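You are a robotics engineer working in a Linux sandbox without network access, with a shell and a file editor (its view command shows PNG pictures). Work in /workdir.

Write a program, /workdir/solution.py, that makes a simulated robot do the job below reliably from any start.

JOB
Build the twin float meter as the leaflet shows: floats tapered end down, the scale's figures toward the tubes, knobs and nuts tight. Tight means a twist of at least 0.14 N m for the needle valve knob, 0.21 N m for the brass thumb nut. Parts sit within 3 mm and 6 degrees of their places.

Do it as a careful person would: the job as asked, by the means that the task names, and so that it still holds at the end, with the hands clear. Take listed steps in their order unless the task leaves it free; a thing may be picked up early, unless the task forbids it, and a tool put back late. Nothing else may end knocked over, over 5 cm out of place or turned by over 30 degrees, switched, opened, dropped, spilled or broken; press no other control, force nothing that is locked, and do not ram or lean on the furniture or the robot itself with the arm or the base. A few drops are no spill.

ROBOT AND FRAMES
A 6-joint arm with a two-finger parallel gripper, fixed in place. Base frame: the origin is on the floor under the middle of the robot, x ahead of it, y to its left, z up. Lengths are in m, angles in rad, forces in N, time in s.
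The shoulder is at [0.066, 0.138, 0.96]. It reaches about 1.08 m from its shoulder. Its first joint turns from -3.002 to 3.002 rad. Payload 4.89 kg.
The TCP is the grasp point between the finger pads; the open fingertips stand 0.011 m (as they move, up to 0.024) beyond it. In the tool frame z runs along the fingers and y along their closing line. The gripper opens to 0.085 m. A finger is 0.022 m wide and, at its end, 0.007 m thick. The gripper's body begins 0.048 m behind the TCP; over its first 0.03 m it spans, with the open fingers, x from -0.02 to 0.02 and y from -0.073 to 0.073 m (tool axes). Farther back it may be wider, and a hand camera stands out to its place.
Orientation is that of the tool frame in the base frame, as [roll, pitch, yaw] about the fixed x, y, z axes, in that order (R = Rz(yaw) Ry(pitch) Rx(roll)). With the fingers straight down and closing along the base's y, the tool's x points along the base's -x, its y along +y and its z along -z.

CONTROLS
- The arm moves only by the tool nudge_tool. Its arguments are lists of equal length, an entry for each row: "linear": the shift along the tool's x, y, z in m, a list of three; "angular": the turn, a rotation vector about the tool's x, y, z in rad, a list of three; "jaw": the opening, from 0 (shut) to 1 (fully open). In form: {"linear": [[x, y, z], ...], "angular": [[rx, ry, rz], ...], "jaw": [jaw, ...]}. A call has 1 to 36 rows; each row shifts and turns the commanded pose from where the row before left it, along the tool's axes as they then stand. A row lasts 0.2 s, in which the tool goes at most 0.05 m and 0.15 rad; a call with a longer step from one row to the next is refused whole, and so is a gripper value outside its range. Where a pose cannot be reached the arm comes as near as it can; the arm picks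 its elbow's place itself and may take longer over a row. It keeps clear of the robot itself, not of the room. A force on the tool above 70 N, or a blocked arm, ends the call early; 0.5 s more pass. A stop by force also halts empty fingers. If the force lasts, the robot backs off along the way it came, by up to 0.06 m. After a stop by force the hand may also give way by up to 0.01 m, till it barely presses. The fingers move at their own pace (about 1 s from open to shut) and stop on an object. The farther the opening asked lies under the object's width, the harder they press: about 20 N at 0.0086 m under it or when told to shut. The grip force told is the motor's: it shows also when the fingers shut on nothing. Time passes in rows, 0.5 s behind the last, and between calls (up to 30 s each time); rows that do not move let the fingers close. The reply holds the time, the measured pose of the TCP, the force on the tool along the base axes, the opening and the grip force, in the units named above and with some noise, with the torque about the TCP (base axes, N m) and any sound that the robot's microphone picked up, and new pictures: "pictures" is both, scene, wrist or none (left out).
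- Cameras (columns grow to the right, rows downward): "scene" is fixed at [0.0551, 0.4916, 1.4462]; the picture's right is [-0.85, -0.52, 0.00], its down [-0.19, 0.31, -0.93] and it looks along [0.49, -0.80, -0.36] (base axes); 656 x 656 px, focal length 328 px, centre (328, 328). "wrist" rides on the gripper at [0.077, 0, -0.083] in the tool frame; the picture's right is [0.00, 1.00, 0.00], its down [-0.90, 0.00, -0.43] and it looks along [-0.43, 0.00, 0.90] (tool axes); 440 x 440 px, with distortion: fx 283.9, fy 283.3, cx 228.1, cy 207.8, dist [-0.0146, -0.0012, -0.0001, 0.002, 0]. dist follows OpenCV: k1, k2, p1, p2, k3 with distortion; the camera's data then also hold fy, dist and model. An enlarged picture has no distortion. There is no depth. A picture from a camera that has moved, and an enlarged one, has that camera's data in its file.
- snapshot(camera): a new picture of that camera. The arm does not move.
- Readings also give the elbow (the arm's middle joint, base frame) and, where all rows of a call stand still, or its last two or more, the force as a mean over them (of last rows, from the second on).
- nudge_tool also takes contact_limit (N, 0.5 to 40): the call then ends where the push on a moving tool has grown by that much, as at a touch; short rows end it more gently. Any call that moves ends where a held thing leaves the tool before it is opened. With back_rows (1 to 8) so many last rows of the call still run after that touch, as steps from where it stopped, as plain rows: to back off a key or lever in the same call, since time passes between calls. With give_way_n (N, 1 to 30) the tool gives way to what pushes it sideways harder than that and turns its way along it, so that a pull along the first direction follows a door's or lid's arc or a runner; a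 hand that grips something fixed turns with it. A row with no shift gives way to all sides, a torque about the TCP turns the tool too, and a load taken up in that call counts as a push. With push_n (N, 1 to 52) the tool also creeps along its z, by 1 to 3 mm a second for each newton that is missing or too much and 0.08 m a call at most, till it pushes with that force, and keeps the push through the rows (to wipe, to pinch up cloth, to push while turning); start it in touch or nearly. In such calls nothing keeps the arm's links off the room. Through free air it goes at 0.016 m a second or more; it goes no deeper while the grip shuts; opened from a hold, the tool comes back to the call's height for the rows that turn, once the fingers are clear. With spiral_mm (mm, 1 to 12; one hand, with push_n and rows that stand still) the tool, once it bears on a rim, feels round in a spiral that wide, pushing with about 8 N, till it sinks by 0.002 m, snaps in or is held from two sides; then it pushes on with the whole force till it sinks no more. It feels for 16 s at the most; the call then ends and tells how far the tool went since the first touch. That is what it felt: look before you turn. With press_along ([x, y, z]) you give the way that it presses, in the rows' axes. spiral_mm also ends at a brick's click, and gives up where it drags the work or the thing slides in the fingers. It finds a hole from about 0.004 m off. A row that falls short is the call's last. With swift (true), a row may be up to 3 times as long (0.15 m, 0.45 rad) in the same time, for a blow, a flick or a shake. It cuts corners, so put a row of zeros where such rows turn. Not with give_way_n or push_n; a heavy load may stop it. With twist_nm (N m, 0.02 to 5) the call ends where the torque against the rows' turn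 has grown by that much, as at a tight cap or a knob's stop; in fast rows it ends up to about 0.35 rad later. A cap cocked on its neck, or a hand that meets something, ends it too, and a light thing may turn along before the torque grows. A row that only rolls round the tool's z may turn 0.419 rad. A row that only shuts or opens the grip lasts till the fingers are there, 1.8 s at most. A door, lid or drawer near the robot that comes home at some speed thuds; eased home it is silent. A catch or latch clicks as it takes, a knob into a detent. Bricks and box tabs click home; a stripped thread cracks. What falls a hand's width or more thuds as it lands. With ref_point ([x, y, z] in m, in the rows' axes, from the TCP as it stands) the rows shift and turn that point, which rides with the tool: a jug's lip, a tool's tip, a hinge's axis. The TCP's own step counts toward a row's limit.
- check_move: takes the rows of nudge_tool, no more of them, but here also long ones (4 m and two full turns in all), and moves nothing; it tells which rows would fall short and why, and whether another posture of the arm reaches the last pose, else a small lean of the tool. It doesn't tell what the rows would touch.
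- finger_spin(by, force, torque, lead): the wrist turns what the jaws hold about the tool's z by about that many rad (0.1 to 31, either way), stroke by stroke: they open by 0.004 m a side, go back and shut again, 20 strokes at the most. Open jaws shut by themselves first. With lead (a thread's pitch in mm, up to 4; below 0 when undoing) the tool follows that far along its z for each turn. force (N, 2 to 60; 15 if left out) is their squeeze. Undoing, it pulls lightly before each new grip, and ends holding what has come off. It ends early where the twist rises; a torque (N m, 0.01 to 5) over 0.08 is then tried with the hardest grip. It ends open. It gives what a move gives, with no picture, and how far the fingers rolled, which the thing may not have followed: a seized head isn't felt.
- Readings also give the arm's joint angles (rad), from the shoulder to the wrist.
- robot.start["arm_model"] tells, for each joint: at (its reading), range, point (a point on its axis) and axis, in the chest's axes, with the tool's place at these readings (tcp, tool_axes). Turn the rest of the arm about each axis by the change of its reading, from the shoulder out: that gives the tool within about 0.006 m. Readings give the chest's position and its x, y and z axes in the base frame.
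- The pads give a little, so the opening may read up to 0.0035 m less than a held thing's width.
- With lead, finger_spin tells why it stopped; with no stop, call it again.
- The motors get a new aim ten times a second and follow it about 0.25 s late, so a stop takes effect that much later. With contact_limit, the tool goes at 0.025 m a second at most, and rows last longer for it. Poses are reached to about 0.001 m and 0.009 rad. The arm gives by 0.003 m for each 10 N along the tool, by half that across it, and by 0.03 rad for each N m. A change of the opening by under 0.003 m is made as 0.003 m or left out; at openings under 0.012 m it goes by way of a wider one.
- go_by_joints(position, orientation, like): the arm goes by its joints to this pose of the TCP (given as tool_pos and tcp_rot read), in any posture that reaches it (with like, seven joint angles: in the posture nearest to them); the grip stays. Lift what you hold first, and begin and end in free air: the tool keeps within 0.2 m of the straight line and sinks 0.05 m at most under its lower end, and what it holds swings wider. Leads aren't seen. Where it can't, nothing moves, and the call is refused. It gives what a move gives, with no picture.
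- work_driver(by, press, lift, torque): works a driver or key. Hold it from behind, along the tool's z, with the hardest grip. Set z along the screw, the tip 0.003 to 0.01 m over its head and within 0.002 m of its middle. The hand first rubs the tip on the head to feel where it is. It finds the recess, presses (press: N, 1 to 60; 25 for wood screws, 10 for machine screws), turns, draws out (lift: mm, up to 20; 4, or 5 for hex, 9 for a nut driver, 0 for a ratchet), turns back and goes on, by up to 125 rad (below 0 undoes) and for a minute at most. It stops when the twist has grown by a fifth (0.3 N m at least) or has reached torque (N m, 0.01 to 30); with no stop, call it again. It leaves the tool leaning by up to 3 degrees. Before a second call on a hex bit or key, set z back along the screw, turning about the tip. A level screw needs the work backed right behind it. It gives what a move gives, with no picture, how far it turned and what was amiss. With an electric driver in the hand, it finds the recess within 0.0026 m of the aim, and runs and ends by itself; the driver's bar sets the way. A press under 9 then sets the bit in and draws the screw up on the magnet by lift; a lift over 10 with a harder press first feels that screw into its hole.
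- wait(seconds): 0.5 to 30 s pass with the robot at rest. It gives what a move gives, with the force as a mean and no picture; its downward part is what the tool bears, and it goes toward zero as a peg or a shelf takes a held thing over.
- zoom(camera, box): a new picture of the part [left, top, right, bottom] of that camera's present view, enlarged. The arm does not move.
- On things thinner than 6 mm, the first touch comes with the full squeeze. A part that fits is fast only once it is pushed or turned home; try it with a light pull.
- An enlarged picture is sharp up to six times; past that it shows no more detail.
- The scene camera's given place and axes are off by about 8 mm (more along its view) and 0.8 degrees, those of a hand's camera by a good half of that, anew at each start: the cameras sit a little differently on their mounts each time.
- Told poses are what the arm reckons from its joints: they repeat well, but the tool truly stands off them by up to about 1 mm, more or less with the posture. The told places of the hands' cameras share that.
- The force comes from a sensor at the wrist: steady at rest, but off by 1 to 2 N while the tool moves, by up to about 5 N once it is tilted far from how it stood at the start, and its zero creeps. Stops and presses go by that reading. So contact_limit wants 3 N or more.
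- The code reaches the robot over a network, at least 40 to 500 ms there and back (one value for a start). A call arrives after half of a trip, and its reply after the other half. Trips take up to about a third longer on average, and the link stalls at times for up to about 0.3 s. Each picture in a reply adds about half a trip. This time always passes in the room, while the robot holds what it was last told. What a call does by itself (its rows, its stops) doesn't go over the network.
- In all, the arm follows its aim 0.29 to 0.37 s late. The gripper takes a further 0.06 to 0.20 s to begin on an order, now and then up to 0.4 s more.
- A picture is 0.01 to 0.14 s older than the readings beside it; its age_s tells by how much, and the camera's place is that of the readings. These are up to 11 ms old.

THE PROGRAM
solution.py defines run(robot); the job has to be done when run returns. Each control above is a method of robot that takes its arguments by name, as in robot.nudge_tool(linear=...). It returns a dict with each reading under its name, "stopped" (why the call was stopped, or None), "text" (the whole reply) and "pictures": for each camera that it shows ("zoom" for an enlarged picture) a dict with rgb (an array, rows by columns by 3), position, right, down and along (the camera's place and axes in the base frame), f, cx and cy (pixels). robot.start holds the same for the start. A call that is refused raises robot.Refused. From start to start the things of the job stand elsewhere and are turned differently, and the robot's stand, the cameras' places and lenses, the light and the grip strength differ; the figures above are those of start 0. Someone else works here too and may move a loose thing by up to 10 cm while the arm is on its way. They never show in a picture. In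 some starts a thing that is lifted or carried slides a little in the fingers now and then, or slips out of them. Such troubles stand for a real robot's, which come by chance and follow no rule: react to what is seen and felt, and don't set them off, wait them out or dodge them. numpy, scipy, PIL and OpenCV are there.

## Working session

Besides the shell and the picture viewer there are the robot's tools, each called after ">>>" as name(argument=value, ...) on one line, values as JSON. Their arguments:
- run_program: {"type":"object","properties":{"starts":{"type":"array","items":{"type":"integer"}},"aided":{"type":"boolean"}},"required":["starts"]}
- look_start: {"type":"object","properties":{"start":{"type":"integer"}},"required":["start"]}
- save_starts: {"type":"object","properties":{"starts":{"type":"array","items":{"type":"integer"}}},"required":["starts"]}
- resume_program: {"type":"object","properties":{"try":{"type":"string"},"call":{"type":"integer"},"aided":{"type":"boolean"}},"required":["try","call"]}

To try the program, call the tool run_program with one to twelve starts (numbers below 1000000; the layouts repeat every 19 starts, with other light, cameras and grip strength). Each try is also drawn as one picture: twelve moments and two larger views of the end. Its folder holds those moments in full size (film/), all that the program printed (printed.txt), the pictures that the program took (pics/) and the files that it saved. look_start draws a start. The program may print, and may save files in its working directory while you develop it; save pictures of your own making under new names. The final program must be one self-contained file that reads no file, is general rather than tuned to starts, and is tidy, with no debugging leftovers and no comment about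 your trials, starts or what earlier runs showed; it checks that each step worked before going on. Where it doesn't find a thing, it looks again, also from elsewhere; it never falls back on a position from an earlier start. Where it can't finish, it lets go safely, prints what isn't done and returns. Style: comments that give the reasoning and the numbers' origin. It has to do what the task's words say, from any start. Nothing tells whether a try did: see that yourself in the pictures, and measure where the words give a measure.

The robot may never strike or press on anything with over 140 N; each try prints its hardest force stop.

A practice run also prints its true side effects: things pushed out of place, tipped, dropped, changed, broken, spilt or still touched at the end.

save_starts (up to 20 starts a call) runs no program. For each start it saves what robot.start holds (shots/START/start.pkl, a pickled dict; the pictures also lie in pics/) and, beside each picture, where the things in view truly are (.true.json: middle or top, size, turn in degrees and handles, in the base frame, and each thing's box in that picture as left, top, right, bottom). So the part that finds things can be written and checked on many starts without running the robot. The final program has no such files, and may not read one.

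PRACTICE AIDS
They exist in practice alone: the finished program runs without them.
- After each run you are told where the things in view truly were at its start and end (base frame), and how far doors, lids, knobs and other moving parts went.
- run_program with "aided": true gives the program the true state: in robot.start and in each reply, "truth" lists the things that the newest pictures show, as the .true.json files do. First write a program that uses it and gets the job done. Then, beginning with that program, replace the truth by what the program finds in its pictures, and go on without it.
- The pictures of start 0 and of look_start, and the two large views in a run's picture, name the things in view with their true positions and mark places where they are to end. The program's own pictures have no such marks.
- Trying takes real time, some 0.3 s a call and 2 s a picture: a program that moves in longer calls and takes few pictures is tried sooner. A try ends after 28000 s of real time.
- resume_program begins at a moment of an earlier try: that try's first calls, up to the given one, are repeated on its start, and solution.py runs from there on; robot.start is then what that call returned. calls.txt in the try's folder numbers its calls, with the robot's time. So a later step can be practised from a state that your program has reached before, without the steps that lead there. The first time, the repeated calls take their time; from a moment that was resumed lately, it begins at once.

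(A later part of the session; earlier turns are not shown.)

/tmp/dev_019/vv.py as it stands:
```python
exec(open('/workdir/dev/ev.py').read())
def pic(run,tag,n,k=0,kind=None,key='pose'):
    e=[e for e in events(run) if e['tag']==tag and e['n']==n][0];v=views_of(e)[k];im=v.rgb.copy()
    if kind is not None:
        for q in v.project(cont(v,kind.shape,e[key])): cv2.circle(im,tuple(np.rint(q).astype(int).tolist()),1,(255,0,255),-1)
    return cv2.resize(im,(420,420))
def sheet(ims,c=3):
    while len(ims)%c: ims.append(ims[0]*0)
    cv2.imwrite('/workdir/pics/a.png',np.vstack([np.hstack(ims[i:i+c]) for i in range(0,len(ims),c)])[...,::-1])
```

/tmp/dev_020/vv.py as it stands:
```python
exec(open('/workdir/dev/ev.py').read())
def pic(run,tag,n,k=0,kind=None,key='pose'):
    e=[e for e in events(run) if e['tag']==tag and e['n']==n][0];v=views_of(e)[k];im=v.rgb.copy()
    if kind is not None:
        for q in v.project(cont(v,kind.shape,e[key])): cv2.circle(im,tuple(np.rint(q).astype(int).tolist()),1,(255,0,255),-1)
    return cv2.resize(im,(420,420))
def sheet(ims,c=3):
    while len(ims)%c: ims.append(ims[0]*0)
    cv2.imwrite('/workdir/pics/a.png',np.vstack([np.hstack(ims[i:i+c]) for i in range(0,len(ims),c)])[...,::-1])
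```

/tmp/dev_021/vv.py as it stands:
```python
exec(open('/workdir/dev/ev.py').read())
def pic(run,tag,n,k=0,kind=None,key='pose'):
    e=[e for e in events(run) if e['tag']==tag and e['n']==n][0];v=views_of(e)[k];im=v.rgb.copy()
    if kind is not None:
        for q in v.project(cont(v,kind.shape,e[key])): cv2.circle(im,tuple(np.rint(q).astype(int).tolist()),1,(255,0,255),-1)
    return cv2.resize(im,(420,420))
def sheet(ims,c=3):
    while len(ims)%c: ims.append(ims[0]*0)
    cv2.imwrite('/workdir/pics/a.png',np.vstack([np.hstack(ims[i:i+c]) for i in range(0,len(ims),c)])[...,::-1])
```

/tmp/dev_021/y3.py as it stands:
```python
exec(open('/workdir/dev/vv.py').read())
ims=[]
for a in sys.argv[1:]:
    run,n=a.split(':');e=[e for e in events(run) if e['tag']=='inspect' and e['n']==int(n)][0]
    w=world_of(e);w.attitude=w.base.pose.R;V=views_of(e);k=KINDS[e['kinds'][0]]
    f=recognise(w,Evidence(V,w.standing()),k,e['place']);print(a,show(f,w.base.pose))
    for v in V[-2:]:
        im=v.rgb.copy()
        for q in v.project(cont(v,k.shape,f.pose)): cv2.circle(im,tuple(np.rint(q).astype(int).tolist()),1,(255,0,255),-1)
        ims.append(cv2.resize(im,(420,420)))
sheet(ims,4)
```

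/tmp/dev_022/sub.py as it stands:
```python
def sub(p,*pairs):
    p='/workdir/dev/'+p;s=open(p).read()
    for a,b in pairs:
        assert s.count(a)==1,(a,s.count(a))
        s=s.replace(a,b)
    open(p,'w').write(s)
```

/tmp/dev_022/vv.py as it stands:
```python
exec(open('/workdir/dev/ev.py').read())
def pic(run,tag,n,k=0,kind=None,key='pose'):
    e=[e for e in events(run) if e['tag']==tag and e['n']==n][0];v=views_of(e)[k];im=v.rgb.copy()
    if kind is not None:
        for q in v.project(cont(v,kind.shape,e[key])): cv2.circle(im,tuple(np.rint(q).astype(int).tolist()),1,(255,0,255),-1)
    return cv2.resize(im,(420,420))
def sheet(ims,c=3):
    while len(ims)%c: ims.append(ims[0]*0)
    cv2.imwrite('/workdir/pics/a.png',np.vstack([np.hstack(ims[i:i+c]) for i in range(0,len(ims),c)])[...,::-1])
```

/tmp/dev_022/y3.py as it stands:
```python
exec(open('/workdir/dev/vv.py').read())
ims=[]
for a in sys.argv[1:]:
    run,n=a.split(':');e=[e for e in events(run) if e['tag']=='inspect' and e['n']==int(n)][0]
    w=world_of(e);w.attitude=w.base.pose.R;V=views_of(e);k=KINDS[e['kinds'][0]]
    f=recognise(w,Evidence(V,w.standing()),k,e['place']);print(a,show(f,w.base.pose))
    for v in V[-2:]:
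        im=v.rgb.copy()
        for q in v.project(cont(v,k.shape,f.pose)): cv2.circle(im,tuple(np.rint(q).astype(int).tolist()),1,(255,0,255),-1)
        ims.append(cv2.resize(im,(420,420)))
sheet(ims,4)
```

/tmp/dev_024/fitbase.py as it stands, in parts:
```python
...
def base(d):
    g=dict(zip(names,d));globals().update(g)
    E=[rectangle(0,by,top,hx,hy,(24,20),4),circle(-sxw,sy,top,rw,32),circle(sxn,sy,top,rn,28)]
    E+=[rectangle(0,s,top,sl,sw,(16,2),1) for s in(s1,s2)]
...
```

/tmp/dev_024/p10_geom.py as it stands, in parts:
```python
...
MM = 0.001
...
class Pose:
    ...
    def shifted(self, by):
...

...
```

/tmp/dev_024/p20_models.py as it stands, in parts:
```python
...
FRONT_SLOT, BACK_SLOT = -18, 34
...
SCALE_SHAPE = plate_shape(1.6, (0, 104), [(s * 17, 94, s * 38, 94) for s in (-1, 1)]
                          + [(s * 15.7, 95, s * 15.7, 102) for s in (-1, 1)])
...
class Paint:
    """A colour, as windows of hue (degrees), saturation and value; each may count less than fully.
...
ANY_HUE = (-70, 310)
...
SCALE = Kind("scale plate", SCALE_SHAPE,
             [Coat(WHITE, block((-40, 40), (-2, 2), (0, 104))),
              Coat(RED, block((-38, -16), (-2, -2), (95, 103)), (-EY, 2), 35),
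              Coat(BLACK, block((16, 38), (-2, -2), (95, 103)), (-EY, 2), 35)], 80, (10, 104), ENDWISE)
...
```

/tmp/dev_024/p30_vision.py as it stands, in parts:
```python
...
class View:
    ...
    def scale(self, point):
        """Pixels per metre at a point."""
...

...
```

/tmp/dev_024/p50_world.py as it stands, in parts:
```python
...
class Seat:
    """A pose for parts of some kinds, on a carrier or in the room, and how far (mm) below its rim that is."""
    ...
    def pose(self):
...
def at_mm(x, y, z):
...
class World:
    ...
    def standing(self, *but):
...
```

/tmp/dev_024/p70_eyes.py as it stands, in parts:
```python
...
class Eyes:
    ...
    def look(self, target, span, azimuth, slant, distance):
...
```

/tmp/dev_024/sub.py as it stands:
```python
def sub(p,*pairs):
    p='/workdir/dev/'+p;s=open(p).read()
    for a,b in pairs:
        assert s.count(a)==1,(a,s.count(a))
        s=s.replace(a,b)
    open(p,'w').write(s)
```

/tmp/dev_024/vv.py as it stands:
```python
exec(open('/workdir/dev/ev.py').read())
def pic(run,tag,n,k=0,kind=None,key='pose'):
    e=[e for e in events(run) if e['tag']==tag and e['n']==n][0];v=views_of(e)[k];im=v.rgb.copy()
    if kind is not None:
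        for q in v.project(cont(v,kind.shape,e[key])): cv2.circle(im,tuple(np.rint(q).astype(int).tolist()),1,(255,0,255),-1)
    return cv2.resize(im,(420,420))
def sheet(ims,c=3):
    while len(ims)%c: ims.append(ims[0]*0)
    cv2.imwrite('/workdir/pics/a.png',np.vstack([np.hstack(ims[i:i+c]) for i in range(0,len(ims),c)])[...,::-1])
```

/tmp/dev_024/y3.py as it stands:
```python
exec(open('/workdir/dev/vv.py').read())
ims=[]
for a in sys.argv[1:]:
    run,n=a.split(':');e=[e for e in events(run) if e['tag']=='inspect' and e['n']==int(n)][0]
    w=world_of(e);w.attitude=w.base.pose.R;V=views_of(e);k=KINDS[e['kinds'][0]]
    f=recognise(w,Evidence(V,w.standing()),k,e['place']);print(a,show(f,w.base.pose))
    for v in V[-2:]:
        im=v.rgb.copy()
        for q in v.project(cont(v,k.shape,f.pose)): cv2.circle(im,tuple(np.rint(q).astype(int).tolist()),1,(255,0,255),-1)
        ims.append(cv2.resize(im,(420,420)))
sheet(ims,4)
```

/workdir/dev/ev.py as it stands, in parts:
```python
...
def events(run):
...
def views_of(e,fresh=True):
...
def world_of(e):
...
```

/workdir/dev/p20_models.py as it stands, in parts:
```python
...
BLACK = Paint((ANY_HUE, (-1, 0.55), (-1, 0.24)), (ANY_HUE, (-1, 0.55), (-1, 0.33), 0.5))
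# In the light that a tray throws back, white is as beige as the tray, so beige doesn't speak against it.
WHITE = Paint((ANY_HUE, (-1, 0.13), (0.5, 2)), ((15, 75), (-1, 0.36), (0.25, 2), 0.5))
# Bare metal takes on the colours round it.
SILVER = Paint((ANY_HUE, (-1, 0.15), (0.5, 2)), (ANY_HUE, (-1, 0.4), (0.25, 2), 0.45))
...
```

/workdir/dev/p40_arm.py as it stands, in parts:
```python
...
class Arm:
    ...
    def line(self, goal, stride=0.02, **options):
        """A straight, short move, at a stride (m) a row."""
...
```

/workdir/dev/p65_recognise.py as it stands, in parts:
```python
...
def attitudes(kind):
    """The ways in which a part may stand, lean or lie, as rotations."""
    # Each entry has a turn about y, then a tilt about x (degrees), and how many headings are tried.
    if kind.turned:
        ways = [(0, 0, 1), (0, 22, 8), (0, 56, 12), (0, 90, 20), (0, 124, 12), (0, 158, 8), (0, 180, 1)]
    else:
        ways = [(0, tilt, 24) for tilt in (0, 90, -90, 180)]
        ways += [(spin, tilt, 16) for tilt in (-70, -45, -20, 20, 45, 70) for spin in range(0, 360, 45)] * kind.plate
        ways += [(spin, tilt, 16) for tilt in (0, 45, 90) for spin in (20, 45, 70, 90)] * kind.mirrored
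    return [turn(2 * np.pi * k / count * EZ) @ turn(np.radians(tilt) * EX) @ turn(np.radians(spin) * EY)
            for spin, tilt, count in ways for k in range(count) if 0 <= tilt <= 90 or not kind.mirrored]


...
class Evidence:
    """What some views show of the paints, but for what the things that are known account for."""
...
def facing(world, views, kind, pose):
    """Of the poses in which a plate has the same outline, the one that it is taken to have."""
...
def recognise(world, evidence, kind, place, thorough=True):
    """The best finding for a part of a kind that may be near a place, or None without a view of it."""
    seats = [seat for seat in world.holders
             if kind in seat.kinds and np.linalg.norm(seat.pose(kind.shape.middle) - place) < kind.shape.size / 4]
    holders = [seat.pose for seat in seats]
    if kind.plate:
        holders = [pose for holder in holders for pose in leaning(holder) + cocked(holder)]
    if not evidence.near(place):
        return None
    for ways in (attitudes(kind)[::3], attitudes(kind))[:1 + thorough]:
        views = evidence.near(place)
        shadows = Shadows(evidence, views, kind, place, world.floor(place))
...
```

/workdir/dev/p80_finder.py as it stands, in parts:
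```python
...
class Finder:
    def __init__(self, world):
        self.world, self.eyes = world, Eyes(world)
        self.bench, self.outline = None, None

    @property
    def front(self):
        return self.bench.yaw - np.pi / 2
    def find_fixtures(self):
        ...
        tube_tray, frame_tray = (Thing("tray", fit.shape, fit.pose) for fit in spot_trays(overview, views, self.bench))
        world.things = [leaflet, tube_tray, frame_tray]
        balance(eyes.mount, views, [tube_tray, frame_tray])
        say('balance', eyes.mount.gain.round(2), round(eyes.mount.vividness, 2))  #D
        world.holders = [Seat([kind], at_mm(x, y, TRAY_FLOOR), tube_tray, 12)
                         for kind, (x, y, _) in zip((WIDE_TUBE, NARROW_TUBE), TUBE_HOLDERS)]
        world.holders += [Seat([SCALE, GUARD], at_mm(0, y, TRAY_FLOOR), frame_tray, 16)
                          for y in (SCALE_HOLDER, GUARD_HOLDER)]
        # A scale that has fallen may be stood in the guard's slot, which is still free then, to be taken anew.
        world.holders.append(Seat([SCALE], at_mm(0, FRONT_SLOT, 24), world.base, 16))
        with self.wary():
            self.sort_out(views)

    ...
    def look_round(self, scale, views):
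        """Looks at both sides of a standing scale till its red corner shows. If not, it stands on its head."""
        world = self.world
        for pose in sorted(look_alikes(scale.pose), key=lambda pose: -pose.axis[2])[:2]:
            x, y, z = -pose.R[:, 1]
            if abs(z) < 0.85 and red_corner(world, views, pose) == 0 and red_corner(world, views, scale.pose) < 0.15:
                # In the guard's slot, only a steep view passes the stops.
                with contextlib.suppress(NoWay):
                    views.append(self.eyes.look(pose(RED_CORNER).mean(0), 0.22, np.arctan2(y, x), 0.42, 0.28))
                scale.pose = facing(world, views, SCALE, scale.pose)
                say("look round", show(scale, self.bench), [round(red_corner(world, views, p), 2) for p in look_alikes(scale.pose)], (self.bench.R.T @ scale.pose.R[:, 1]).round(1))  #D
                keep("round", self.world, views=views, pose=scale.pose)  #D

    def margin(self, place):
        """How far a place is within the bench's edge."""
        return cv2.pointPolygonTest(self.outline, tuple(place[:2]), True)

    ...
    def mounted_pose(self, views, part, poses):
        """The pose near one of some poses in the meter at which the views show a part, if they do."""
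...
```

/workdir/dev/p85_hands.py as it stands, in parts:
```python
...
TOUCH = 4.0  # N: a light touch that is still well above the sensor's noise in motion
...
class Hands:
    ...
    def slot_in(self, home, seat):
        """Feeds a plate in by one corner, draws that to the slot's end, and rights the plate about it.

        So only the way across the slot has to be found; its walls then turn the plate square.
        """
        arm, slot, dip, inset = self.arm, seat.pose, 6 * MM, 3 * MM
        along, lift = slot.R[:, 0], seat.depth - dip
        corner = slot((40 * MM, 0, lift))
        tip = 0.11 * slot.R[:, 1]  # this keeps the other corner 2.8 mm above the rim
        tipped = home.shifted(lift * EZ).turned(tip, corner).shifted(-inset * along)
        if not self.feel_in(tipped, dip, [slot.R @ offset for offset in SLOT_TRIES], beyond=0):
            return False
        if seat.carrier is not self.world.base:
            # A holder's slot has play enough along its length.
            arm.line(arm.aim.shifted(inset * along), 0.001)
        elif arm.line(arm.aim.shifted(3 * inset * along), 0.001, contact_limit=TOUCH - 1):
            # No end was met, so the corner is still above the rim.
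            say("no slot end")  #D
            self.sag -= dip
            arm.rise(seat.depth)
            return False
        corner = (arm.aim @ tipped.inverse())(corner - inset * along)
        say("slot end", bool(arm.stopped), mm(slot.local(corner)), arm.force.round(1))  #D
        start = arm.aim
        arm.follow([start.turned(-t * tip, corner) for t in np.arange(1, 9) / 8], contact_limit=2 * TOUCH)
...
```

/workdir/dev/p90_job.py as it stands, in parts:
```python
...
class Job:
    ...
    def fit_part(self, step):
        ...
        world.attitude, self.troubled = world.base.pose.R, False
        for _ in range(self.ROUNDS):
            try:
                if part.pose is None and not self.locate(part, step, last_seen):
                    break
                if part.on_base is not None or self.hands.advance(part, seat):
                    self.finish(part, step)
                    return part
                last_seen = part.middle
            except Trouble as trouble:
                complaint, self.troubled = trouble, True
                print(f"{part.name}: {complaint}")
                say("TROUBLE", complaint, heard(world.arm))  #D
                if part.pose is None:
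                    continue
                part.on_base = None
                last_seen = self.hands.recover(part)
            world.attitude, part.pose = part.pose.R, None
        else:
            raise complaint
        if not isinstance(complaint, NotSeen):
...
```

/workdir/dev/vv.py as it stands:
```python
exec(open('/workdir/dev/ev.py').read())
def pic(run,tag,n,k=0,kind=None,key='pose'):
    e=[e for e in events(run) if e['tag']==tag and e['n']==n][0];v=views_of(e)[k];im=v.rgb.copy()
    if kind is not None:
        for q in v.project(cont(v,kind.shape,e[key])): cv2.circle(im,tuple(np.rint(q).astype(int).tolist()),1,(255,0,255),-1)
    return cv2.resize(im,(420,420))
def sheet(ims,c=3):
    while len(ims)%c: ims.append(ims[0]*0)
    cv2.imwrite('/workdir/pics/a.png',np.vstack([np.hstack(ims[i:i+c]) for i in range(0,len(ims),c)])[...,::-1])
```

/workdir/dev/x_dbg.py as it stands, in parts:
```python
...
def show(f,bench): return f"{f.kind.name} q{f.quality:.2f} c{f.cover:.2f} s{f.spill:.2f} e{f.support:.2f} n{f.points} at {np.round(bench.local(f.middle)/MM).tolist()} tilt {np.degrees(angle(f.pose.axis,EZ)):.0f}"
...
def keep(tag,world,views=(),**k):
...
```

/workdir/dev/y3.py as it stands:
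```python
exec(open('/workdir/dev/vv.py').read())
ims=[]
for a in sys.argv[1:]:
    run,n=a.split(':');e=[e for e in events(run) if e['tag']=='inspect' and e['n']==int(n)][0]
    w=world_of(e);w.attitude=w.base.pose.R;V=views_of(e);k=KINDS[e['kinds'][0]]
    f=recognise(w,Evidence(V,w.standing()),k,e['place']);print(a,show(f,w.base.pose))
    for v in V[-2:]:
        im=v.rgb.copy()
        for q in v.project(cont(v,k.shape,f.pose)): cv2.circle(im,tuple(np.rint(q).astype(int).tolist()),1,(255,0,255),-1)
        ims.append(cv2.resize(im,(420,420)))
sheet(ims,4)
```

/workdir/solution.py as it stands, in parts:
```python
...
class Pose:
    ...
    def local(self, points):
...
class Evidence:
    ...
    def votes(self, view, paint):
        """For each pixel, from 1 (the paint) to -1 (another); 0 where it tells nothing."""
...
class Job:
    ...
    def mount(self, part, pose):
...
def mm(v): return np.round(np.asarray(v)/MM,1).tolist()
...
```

View /workdir/pics/a.png

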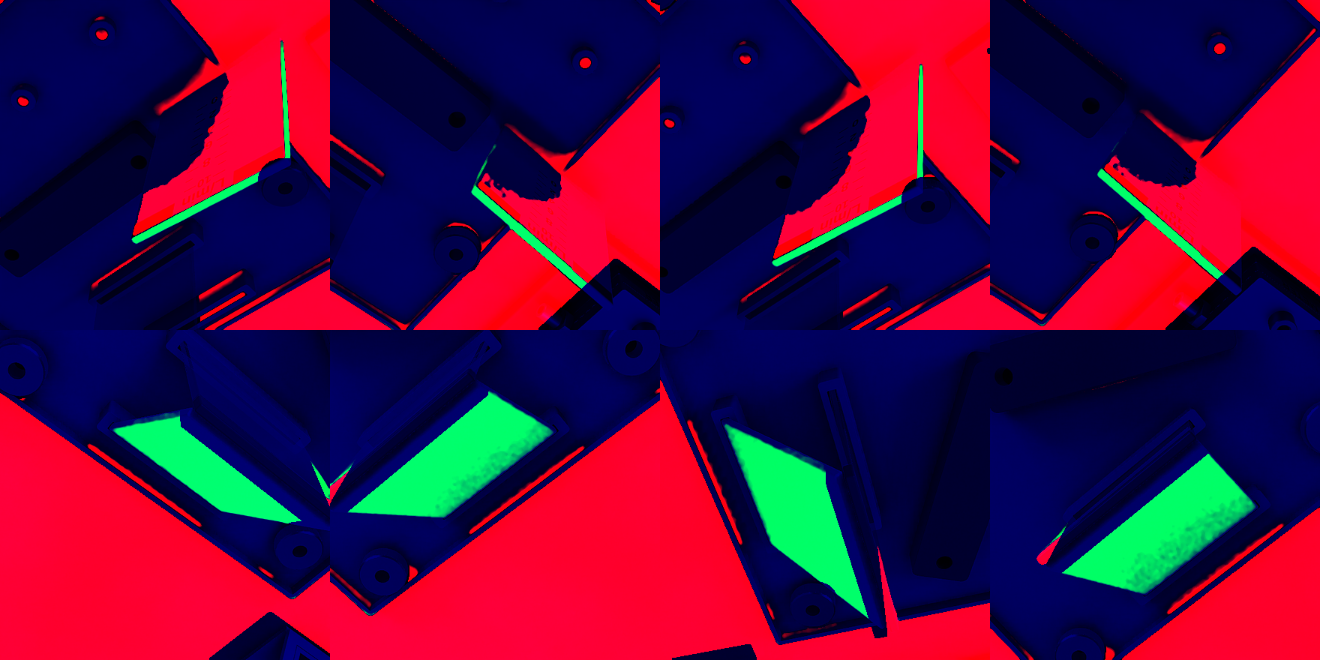

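```bash
cd /workdir/dev; cat > /tmp/e2.py <<'E'
exec(open('/workdir/dev/sub.py').read())
sub('p20_models.py',
('''# In the light that a tray throws back, white is as beige as the tray, so beige doesn't speak against it.
WHITE = Paint((ANY_HUE, (-1, 0.13), (0.5, 2)), ((15, 75), (-1, 0.36), (0.25, 2), 0.5))
''','''# An upright white face is grey in its own shade, and as beige as a tray in the light that one throws back.
WHITE = Paint((ANY_HUE, (-1, 0.13), (0.5, 2)), (ANY_HUE, (-1, 0.13), (0.32, 2), 0.85),
              ((15, 75), (-1, 0.36), (0.25, 2), 0.5))
'''))
sub('p85_hands.py',
('''        arm, slot, dip, inset = self.arm, seat.pose, 6 * MM, 3 * MM
''','''        arm, slot, dip, in_base = self.arm, seat.pose, 6 * MM, seat.carrier is self.world.base
        # The base's place is known within a millimetre, a tray's within 2.5 mm; and a tray may be dragged along.
        inset, draw = (3 * MM, 9 * MM) if in_base else (5 * MM, 7.5 * MM)
'''),
('''        if seat.carrier is not self.world.base:
            # A holder's slot has play enough along its length.
            arm.line(arm.aim.shifted(inset * along), 0.001)
        elif arm.line(arm.aim.shifted(3 * inset * along), 0.001, contact_limit=TOUCH - 1):
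''','''        if arm.line(arm.aim.shifted(draw * along), 0.001, contact_limit=TOUCH - 1) and in_base:
'''))
sub('p80_finder.py',
('''        # A scale that has fallen may be stood in the guard's slot, which is still free then, to be taken anew.
        world.holders.append(Seat([SCALE], at_mm(0, FRONT_SLOT, 24), world.base, 16))
''','''        world.holders.append(self.guard_slot)
'''),
('''        self.bench, self.outline = None, None
''','''        self.bench, self.outline = None, None
        # A scale that has fallen may be stood in the guard's slot, which is still free then, to be taken anew.
        self.guard_slot = Seat([SCALE], at_mm(0, FRONT_SLOT, 24), world.base, 16)
'''),
('''                say("look round", show(scale, self.bench), [''','''                say("look round", ['''),
('''    def margin(self, place):''','''    def look_in_slot(self, scale):
        """The scale hardly shows before the white block; but once it was felt to go into the guard's slot,
        only its lean and its facing are in doubt."""
        world, slot, views = self.world, self.guard_slot.pose, []
        for aside in (0.7, -0.7):
            with contextlib.suppress(NoWay):
                views.append(self.eyes.look(scale.middle, SCALE_SHAPE.size + 0.035, self.front + aside, 0.55, 0.3))
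        keep("inspect", self.world, views=views, kinds=[SCALE.name], place=scale.middle)  #D
        world.attitude = scale.pose.R
        scale.pose = facing(world, views, SCALE, self.mounted_pose(views, scale, [slot]) or slot)
        self.look_round(scale, views)

    def margin(self, place):'''))
sub('p90_job.py',
('''                last_seen = part.middle
''','''                last_seen = part.middle
                if part.kind is SCALE and np.linalg.norm(last_seen - self.finder.guard_slot.pose(part.shape.middle)) < 0.01:
                    self.finder.look_in_slot(part)
                    continue
'''))
E
python3 /tmp/e2.py; grep -n "__bool__\|__len__\|^class Pose" -A1 p10_geom.py; cat > /tmp/a4.py <<'E'
exec(open('/workdir/dev/vv.py').read())
def say(*a): pass
NEW=list(WHITE.windows);OLDW=[NEW[0],NEW[2]]
k=int(sys.argv[1]);runs=sorted(glob.glob('/workdir/runs/02[2-5]_start*'))[k::2]
for run in runs:
    run=run.split('/')[-1]
    try: A=events(run)
    except Exception: continue
    for e in A:
        if e['tag']!='inspect' or 'scale plate' not in e['kinds'] or len(e['views'])!=2: continue
        w=world_of(e);w.attitude=w.base.pose.R;V=views_of(e);out=[]
        for win in (OLDW,NEW):
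            WHITE.windows=win;f=recognise(w,Evidence(V,w.standing()),SCALE,e['place']);out.append(f)
        if out[0] is None: continue
        a,b=out;same=np.linalg.norm(a.middle-b.middle)<2*MM and abs(a.quality-b.quality)<0.12
        print(run,e['n'],'same %.2f %.2f'%(a.quality,b.quality) if same else show(a,w.base.pose)[12:]+' -> '+show(b,w.base.pose)[12:],flush=True)
E
(OMP_NUM_THREADS=1 timeout 560 python3 /tmp/a4.py 0 > /tmp/o0.txt 2>&1 &  OMP_NUM_THREADS=1 timeout 560 python3 /tmp/a4.py 1 > /tmp/o1.txt 2>&1; wait); cat /tmp/o0.txt /tmp/o1.txt | grep -v same; cat /tmp/o0.txt /tmp/o1.txt | grep -c same
```

```text
60:class Pose:
61-    """A rigid placement: pose(points) takes points from its own frame to the outer one."""
022_start114 185 q0.88 c0.88 s0.27 e0.27 n181 at [52.0, -150.0, 54.0] tilt 166 -> q1.54 c0.95 s0.00 e0.60 n181 at [49.0, -162.0, 52.0] tilt 0
022_start114 529 q0.00 c0.00 s0.00 e0.00 n1 at [-241.0, -117.0, 56.0] tilt 0 -> q0.00 c0.00 s0.00 e0.00 n1 at [-263.0, -107.0, 52.0] tilt 60
022_start120 218 q0.23 c1.00 s0.84 e0.07 n174 at [571.0, -169.0, 60.0] tilt 46 -> q0.24 c0.99 s0.79 e0.04 n125 at [592.0, -145.0, 38.0] tilt 135
022_start120 326 q0.31 c0.13 s0.00 e0.18 n148 at [22.0, 160.0, 58.0] tilt 171 -> q0.19 c0.03 s0.00 e0.16 n161 at [34.0, 155.0, 83.0] tilt 18
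022_start126 46 q1.15 c0.93 s0.06 e0.28 n200 at [231.0, 81.0, 59.0] tilt 11 -> q0.51 c0.46 s0.11 e0.17 n161 at [284.0, 111.0, 25.0] tilt 68
025_start204 212 q0.40 c0.31 s0.00 e0.14 n56 at [172.0, -116.0, 11.0] tilt 96 -> q0.49 c0.38 s0.00 e0.27 n52 at [177.0, -123.0, 28.0] tilt 87
025_start204 316 q0.51 c0.47 s0.10 e0.14 n92 at [261.0, 315.0, 11.0] tilt 78 -> q0.53 c0.52 s0.20 e0.21 n102 at [267.0, 319.0, 29.0] tilt 76
025_start213 170 q0.84 c0.91 s0.33 e0.26 n172 at [100.0, -159.0, 53.0] tilt 174 -> q0.94 c0.96 s0.36 e0.33 n174 at [97.0, -159.0, 52.0] tilt 174
025_start213 185 q0.90 c0.83 s0.10 e0.27 n181 at [60.0, -162.0, 53.0] tilt 175 -> q1.16 c0.82 s0.11 e0.45 n181 at [41.0, -161.0, 54.0] tilt 175
022_start122 185 q0.17 c0.00 s0.00 e0.29 n34 at [-173.0, -90.0, 62.0] tilt 14 -> q0.22 c0.01 s0.00 e0.22 n98 at [-203.0, -89.0, 10.0] tilt 90
022_start127 514 q0.00 c0.00 s0.00 e0.00 n1 at [47.0, -168.0, 2.0] tilt 90 -> q0.24 c0.00 s0.00 e0.24 n68 at [59.0, -76.0, 51.0] tilt 40
025_start208 276 q0.57 c0.72 s0.10 e0.16 n50 at [282.0, -16.0, 24.0] tilt 82 -> q0.26 c0.41 s0.22 e0.08 n107 at [173.0, -38.0, 6.0] tilt 90
025_start208 310 q0.02 c0.72 s0.00 e0.00 n1 at [120.0, -221.0, 2.0] tilt 90 -> q0.49 c0.53 s0.21 e0.18 n195 at [169.0, -46.0, 33.0] tilt 110
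025_start208 384 q0.21 c0.08 s0.04 e0.17 n85 at [211.0, -16.0, 59.0] tilt 5 -> q0.62 c0.79 s0.32 e0.15 n155 at [171.0, -81.0, 53.0] tilt 177
104
```

```bash
cd /workdir/dev; grep -n "inspect" ../runs/022_start126/log.txt | head -4 | cut -c1-200; grep "found scale\|found tray" ../runs/022_start126/log.txt; sort -k4 -n /tmp/o0.txt /tmp/o1.txt | grep same | awk '{print $1,$2,$4,$5}' | awk '$2<70' | column -c 200; OMP_NUM_THREADS=1 python3 y3.py 022_start126:46 025_start208:384 025_start213:170 025_start213:185 2>&1 | tail -4
```

```text
10:    67   46 inspect 2 ['scale plate q1.53 c0.94 s0.00 e0.59 n154 at [234.0, 73.0, 56.0] tilt 0']
11:    79   50 inspect 2 ['scale plate q1.37 c0.87 s0.00 e0.50 n169 at [234.0, 73.0, 56.0] tilt 0']
13:    96   54 inspect 2 ['splash guard q0.69 c0.91 s0.31 e0.09 n146 at [258.0, -71.0, 6.0] tilt 90', 'head block q1.71 c0.85 s0.00 e0.86 n209 at [294.0, -57.0, 12.0] tilt 0']
14:   108   58 inspect 2 ['splash guard q1.46 c0.78 s0.00 e0.68 n167 at [241.0, 18.0, 56.0] tilt 0', 'head block q0.34 c0.00 s0.00 e0.41 n53 at [222.0, 83.0, 71.0] tilt 73']
   258  108 found tray [-0.2, -0.2] 0 0 
   258  108 found tray [-0.1, -0.2] 0 0 
   258  108 found scale plate [0.1, -1.1, -0.0] 0 0 
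022_start126:46 scale plate q0.51 c0.46 s0.11 e0.17 n161 at [284.0, 111.0, 25.0] tilt 68
025_start208:384 scale plate q0.62 c0.79 s0.32 e0.15 n155 at [171.0, -81.0, 53.0] tilt 177
025_start213:170 scale plate q0.94 c0.96 s0.36 e0.33 n174 at [97.0, -159.0, 52.0] tilt 174
025_start213:185 scale plate q1.16 c0.82 s0.11 e0.45 n181 at [41.0, -161.0, 54.0] tilt 175bash: column: command not found
```

View /workdir/pics/a.png

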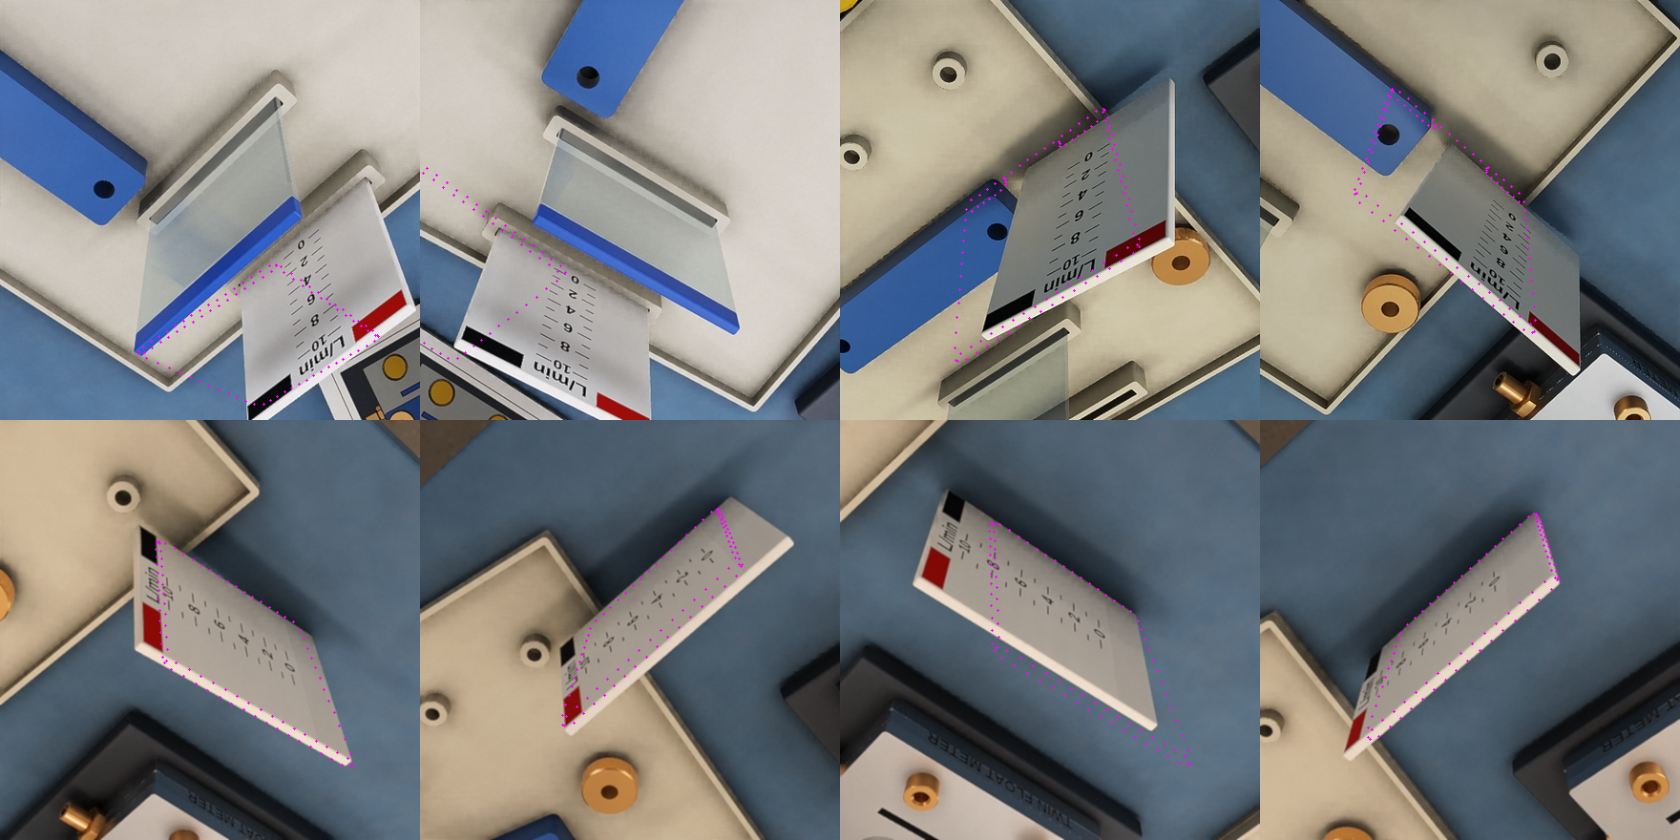

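```bash
cd /workdir/dev; cat > /tmp/a3.py <<'E'
exec(open('/workdir/dev/vv.py').read())
def say(*a): pass
ims=[]
for run,n in (('022_start126',46),('025_start208',384),('025_start213',170),('025_start213',185)):
    e=[e for e in events(run) if e['tag']=='inspect' and e['n']==n][0];V=views_of(e);w=world_of(e)
    print(run,mm(w.base.pose.local(e['place'])),[mm(np.linalg.norm(h.pose(SCALE.shape.middle)-e['place'])) for h in w.holders[2:]],V[0].mount.gain,V[0].mount.vividness,e['mount'][1])
    ev=Evidence(V,w.standing())
    for v in V[:2]:
        vt=ev.votes(v,WHITE);ims.append(cv2.resize(np.dstack([np.clip(-vt,0,1)*255,np.clip(vt,0,1)*255,v.rgb.mean(2)*0.5]).astype(np.uint8),(330,330)))
sheet(ims,4)
E
OMP_NUM_THREADS=1 python3 /tmp/a3.py; grep -n "holders = " -A3 ../runs/022_start126/solution.py | head -20; grep same /tmp/o0.txt /tmp/o1.txt | awk '$2<70 {printf "%s %s %s %s; ", substr($1,13),$2,$4,$5}'
```

```text
022_start126 [242.1, 18.1, 55.9] [54.6, 2.3, 245.6] [0.80649414 0.77134651 0.72201651] 1.0646018854257715 [0.80649414 0.77134651 0.72201651]
025_start208 [162.0, -81.5, 56.0] [160.7, 120.2, 175.1] [0.93517652 0.92047462 0.92908024] 0.9643162069081811 [0.93517652 0.92047462 0.92908024]
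025_start213 [110.0, -154.3, 52.0] [237.4, 195.6, 176.8] [0.88345267 0.92656602 0.96731419] 0.9878362659125574 [0.88345267 0.92656602 0.96731419]
025_start213 [46.5, -150.0, 46.8] [283.1, 248.2, 143.0] [0.88345267 0.92656602 0.96731419] 0.9878362659125574 [0.88345267 0.92656602 0.96731419]
1021:        self.things, self.parts, self.holders = [], [], []
1022-        self.held, self.in_hand = None, None
1023-        self.attitude = np.eye(3)  # in which the present part was last seen
1024-        self.failed = []  # poses of the tool at which the present part couldn't be taken
--
1565:    holders = [seat.pose for seat in world.holders
1566-               if kind in seat.kinds and np.linalg.norm(seat.pose(kind.shape.middle) - place) < 15 * MM]
1567-    if kind.plate:
1568:        holders = [pose for holder in holders for pose in leaning(holder)]
1569-    if not evidence.near(place):
1570-        return None
1571-    for ways in (attitudes(kind)[::3], attitudes(kind))[:1 + thorough]:
--
1811:        world.holders = [Seat([kind], at_mm(x, y, TRAY_FLOOR), tube_tray, 12)
1812-                         for kind, (x, y, _) in zip((WIDE_TUBE, NARROW_TUBE), TUBE_HOLDERS)]
1813-        world.holders += [Seat([SCALE, GUARD], at_mm(0, y, TRAY_FLOOR), frame_tray, 16) for y in (SCALE_HOLDER, GUARD_HOLDER)]
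1814-        # A scale that has fallen may be stood in the guard's slot, which is still free then, to be taken anew.
--
2046:        holders = [holder for holder in self.world.holders if kind.plate and kind in holder.kinds
2047-                   and all(other.distance(holder.pose((0, 0, 0.05))) > 3 * MM for other in self.world.standing(part))]
022_start114 46 1.40 1.40; 022_start120 46 0.67 0.67; 022_start120 50 1.38 1.36; 022_start126 50 1.37 1.37; 023_start1007 46 0.97 0.96; 023_start1007 50 1.58 1.58; 023_start1011 46 1.40 1.40; 023_start1013 46 1.43 1.43; 024_start1016 46 1.49 1.49; 024_start1018 46 1.52 1.52; 024_start1021 46 1.44 1.44; 025_start204 46 1.43 1.43; 025_start213 46 1.38 1.38; 022_start118 46 1.39 1.39; 022_start122 46 1.53 1.53; 022_start127 46 1.55 1.55; 023_start1010 46 1.35 1.35; 023_start1012 46 1.44 1.44; 023_start1015 46 1.44 1.45; 024_start1017 46 1.32 1.31; 024_start1020 46 1.45 1.45; 024_start1022 46 1.41 1.41; 025_start208 46 1.46 1.48; 
```

View /workdir/pics/a.png

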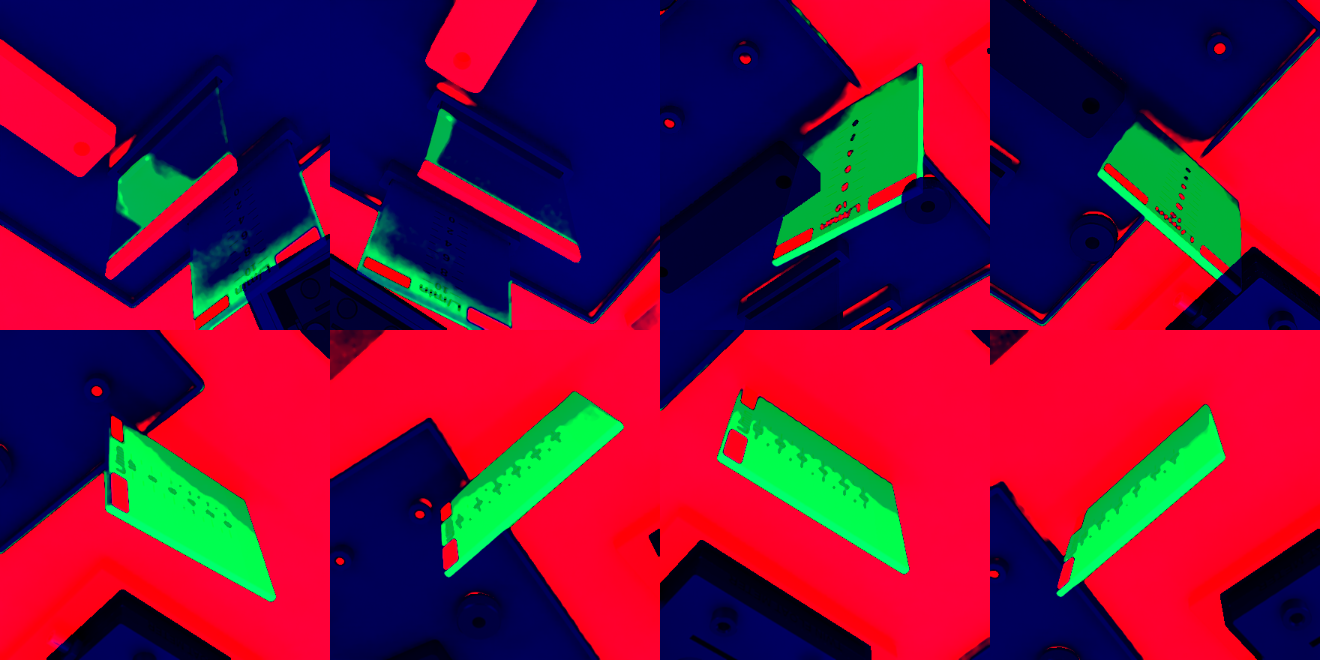

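```bash
cd /workdir/dev; cat > /tmp/e3.py <<'E'
exec(open('/workdir/dev/sub.py').read())
sub('p65_recognise.py',
('''        ways += [(spin, tilt, 16) for tilt in (0, 45, 90)''','''        # A plate may also stay on its edge with one corner on a tray's rim, or on its side.
        ways += [(spin, 0, 24) for spin in (-9, 9, -90, 90)] * kind.plate
        ways += [(spin, tilt, 16) for tilt in (0, 45, 90)'''),
('- place) < kind.shape.size / 4]','- place) < kind.shape.size / 2]'))
E
python3 /tmp/e3.py;  OMP_NUM_THREADS=1 python3 y3.py 022_start126:46 025_start208:384 025_start208:310 025_start213:170 025_start213:185 022_start120:46 023_start1007:46 025_start222:119 2>&1 | tail -8
```

```text
022_start126:46 scale plate q1.52 c0.94 s0.00 e0.59 n154 at [234.0, 73.0, 56.0] tilt 0
025_start208:384 scale plate q1.52 c0.92 s0.01 e0.60 n213 at [147.0, -81.0, 62.0] tilt 9
025_start208:310 scale plate q0.49 c0.53 s0.21 e0.18 n195 at [169.0, -46.0, 33.0] tilt 110
025_start213:170 scale plate q1.47 c0.93 s0.00 e0.55 n161 at [96.0, -155.0, 46.0] tilt 82
025_start213:185 scale plate q1.45 c0.91 s0.01 e0.55 n181 at [55.0, -155.0, 39.0] tilt 90
022_start120:46 scale plate q0.67 c0.86 s0.00 e0.10 n50 at [-238.0, -310.0, 27.0] tilt 57
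023_start1007:46 scale plate q1.66 c0.89 s0.01 e0.77 n152 at [240.0, 87.0, 56.0] tilt 0
025_start222:119 scale plate q0.49 c0.57 s0.16 e0.08 n100 at [285.0, 34.0, 31.0] tilt 75
```

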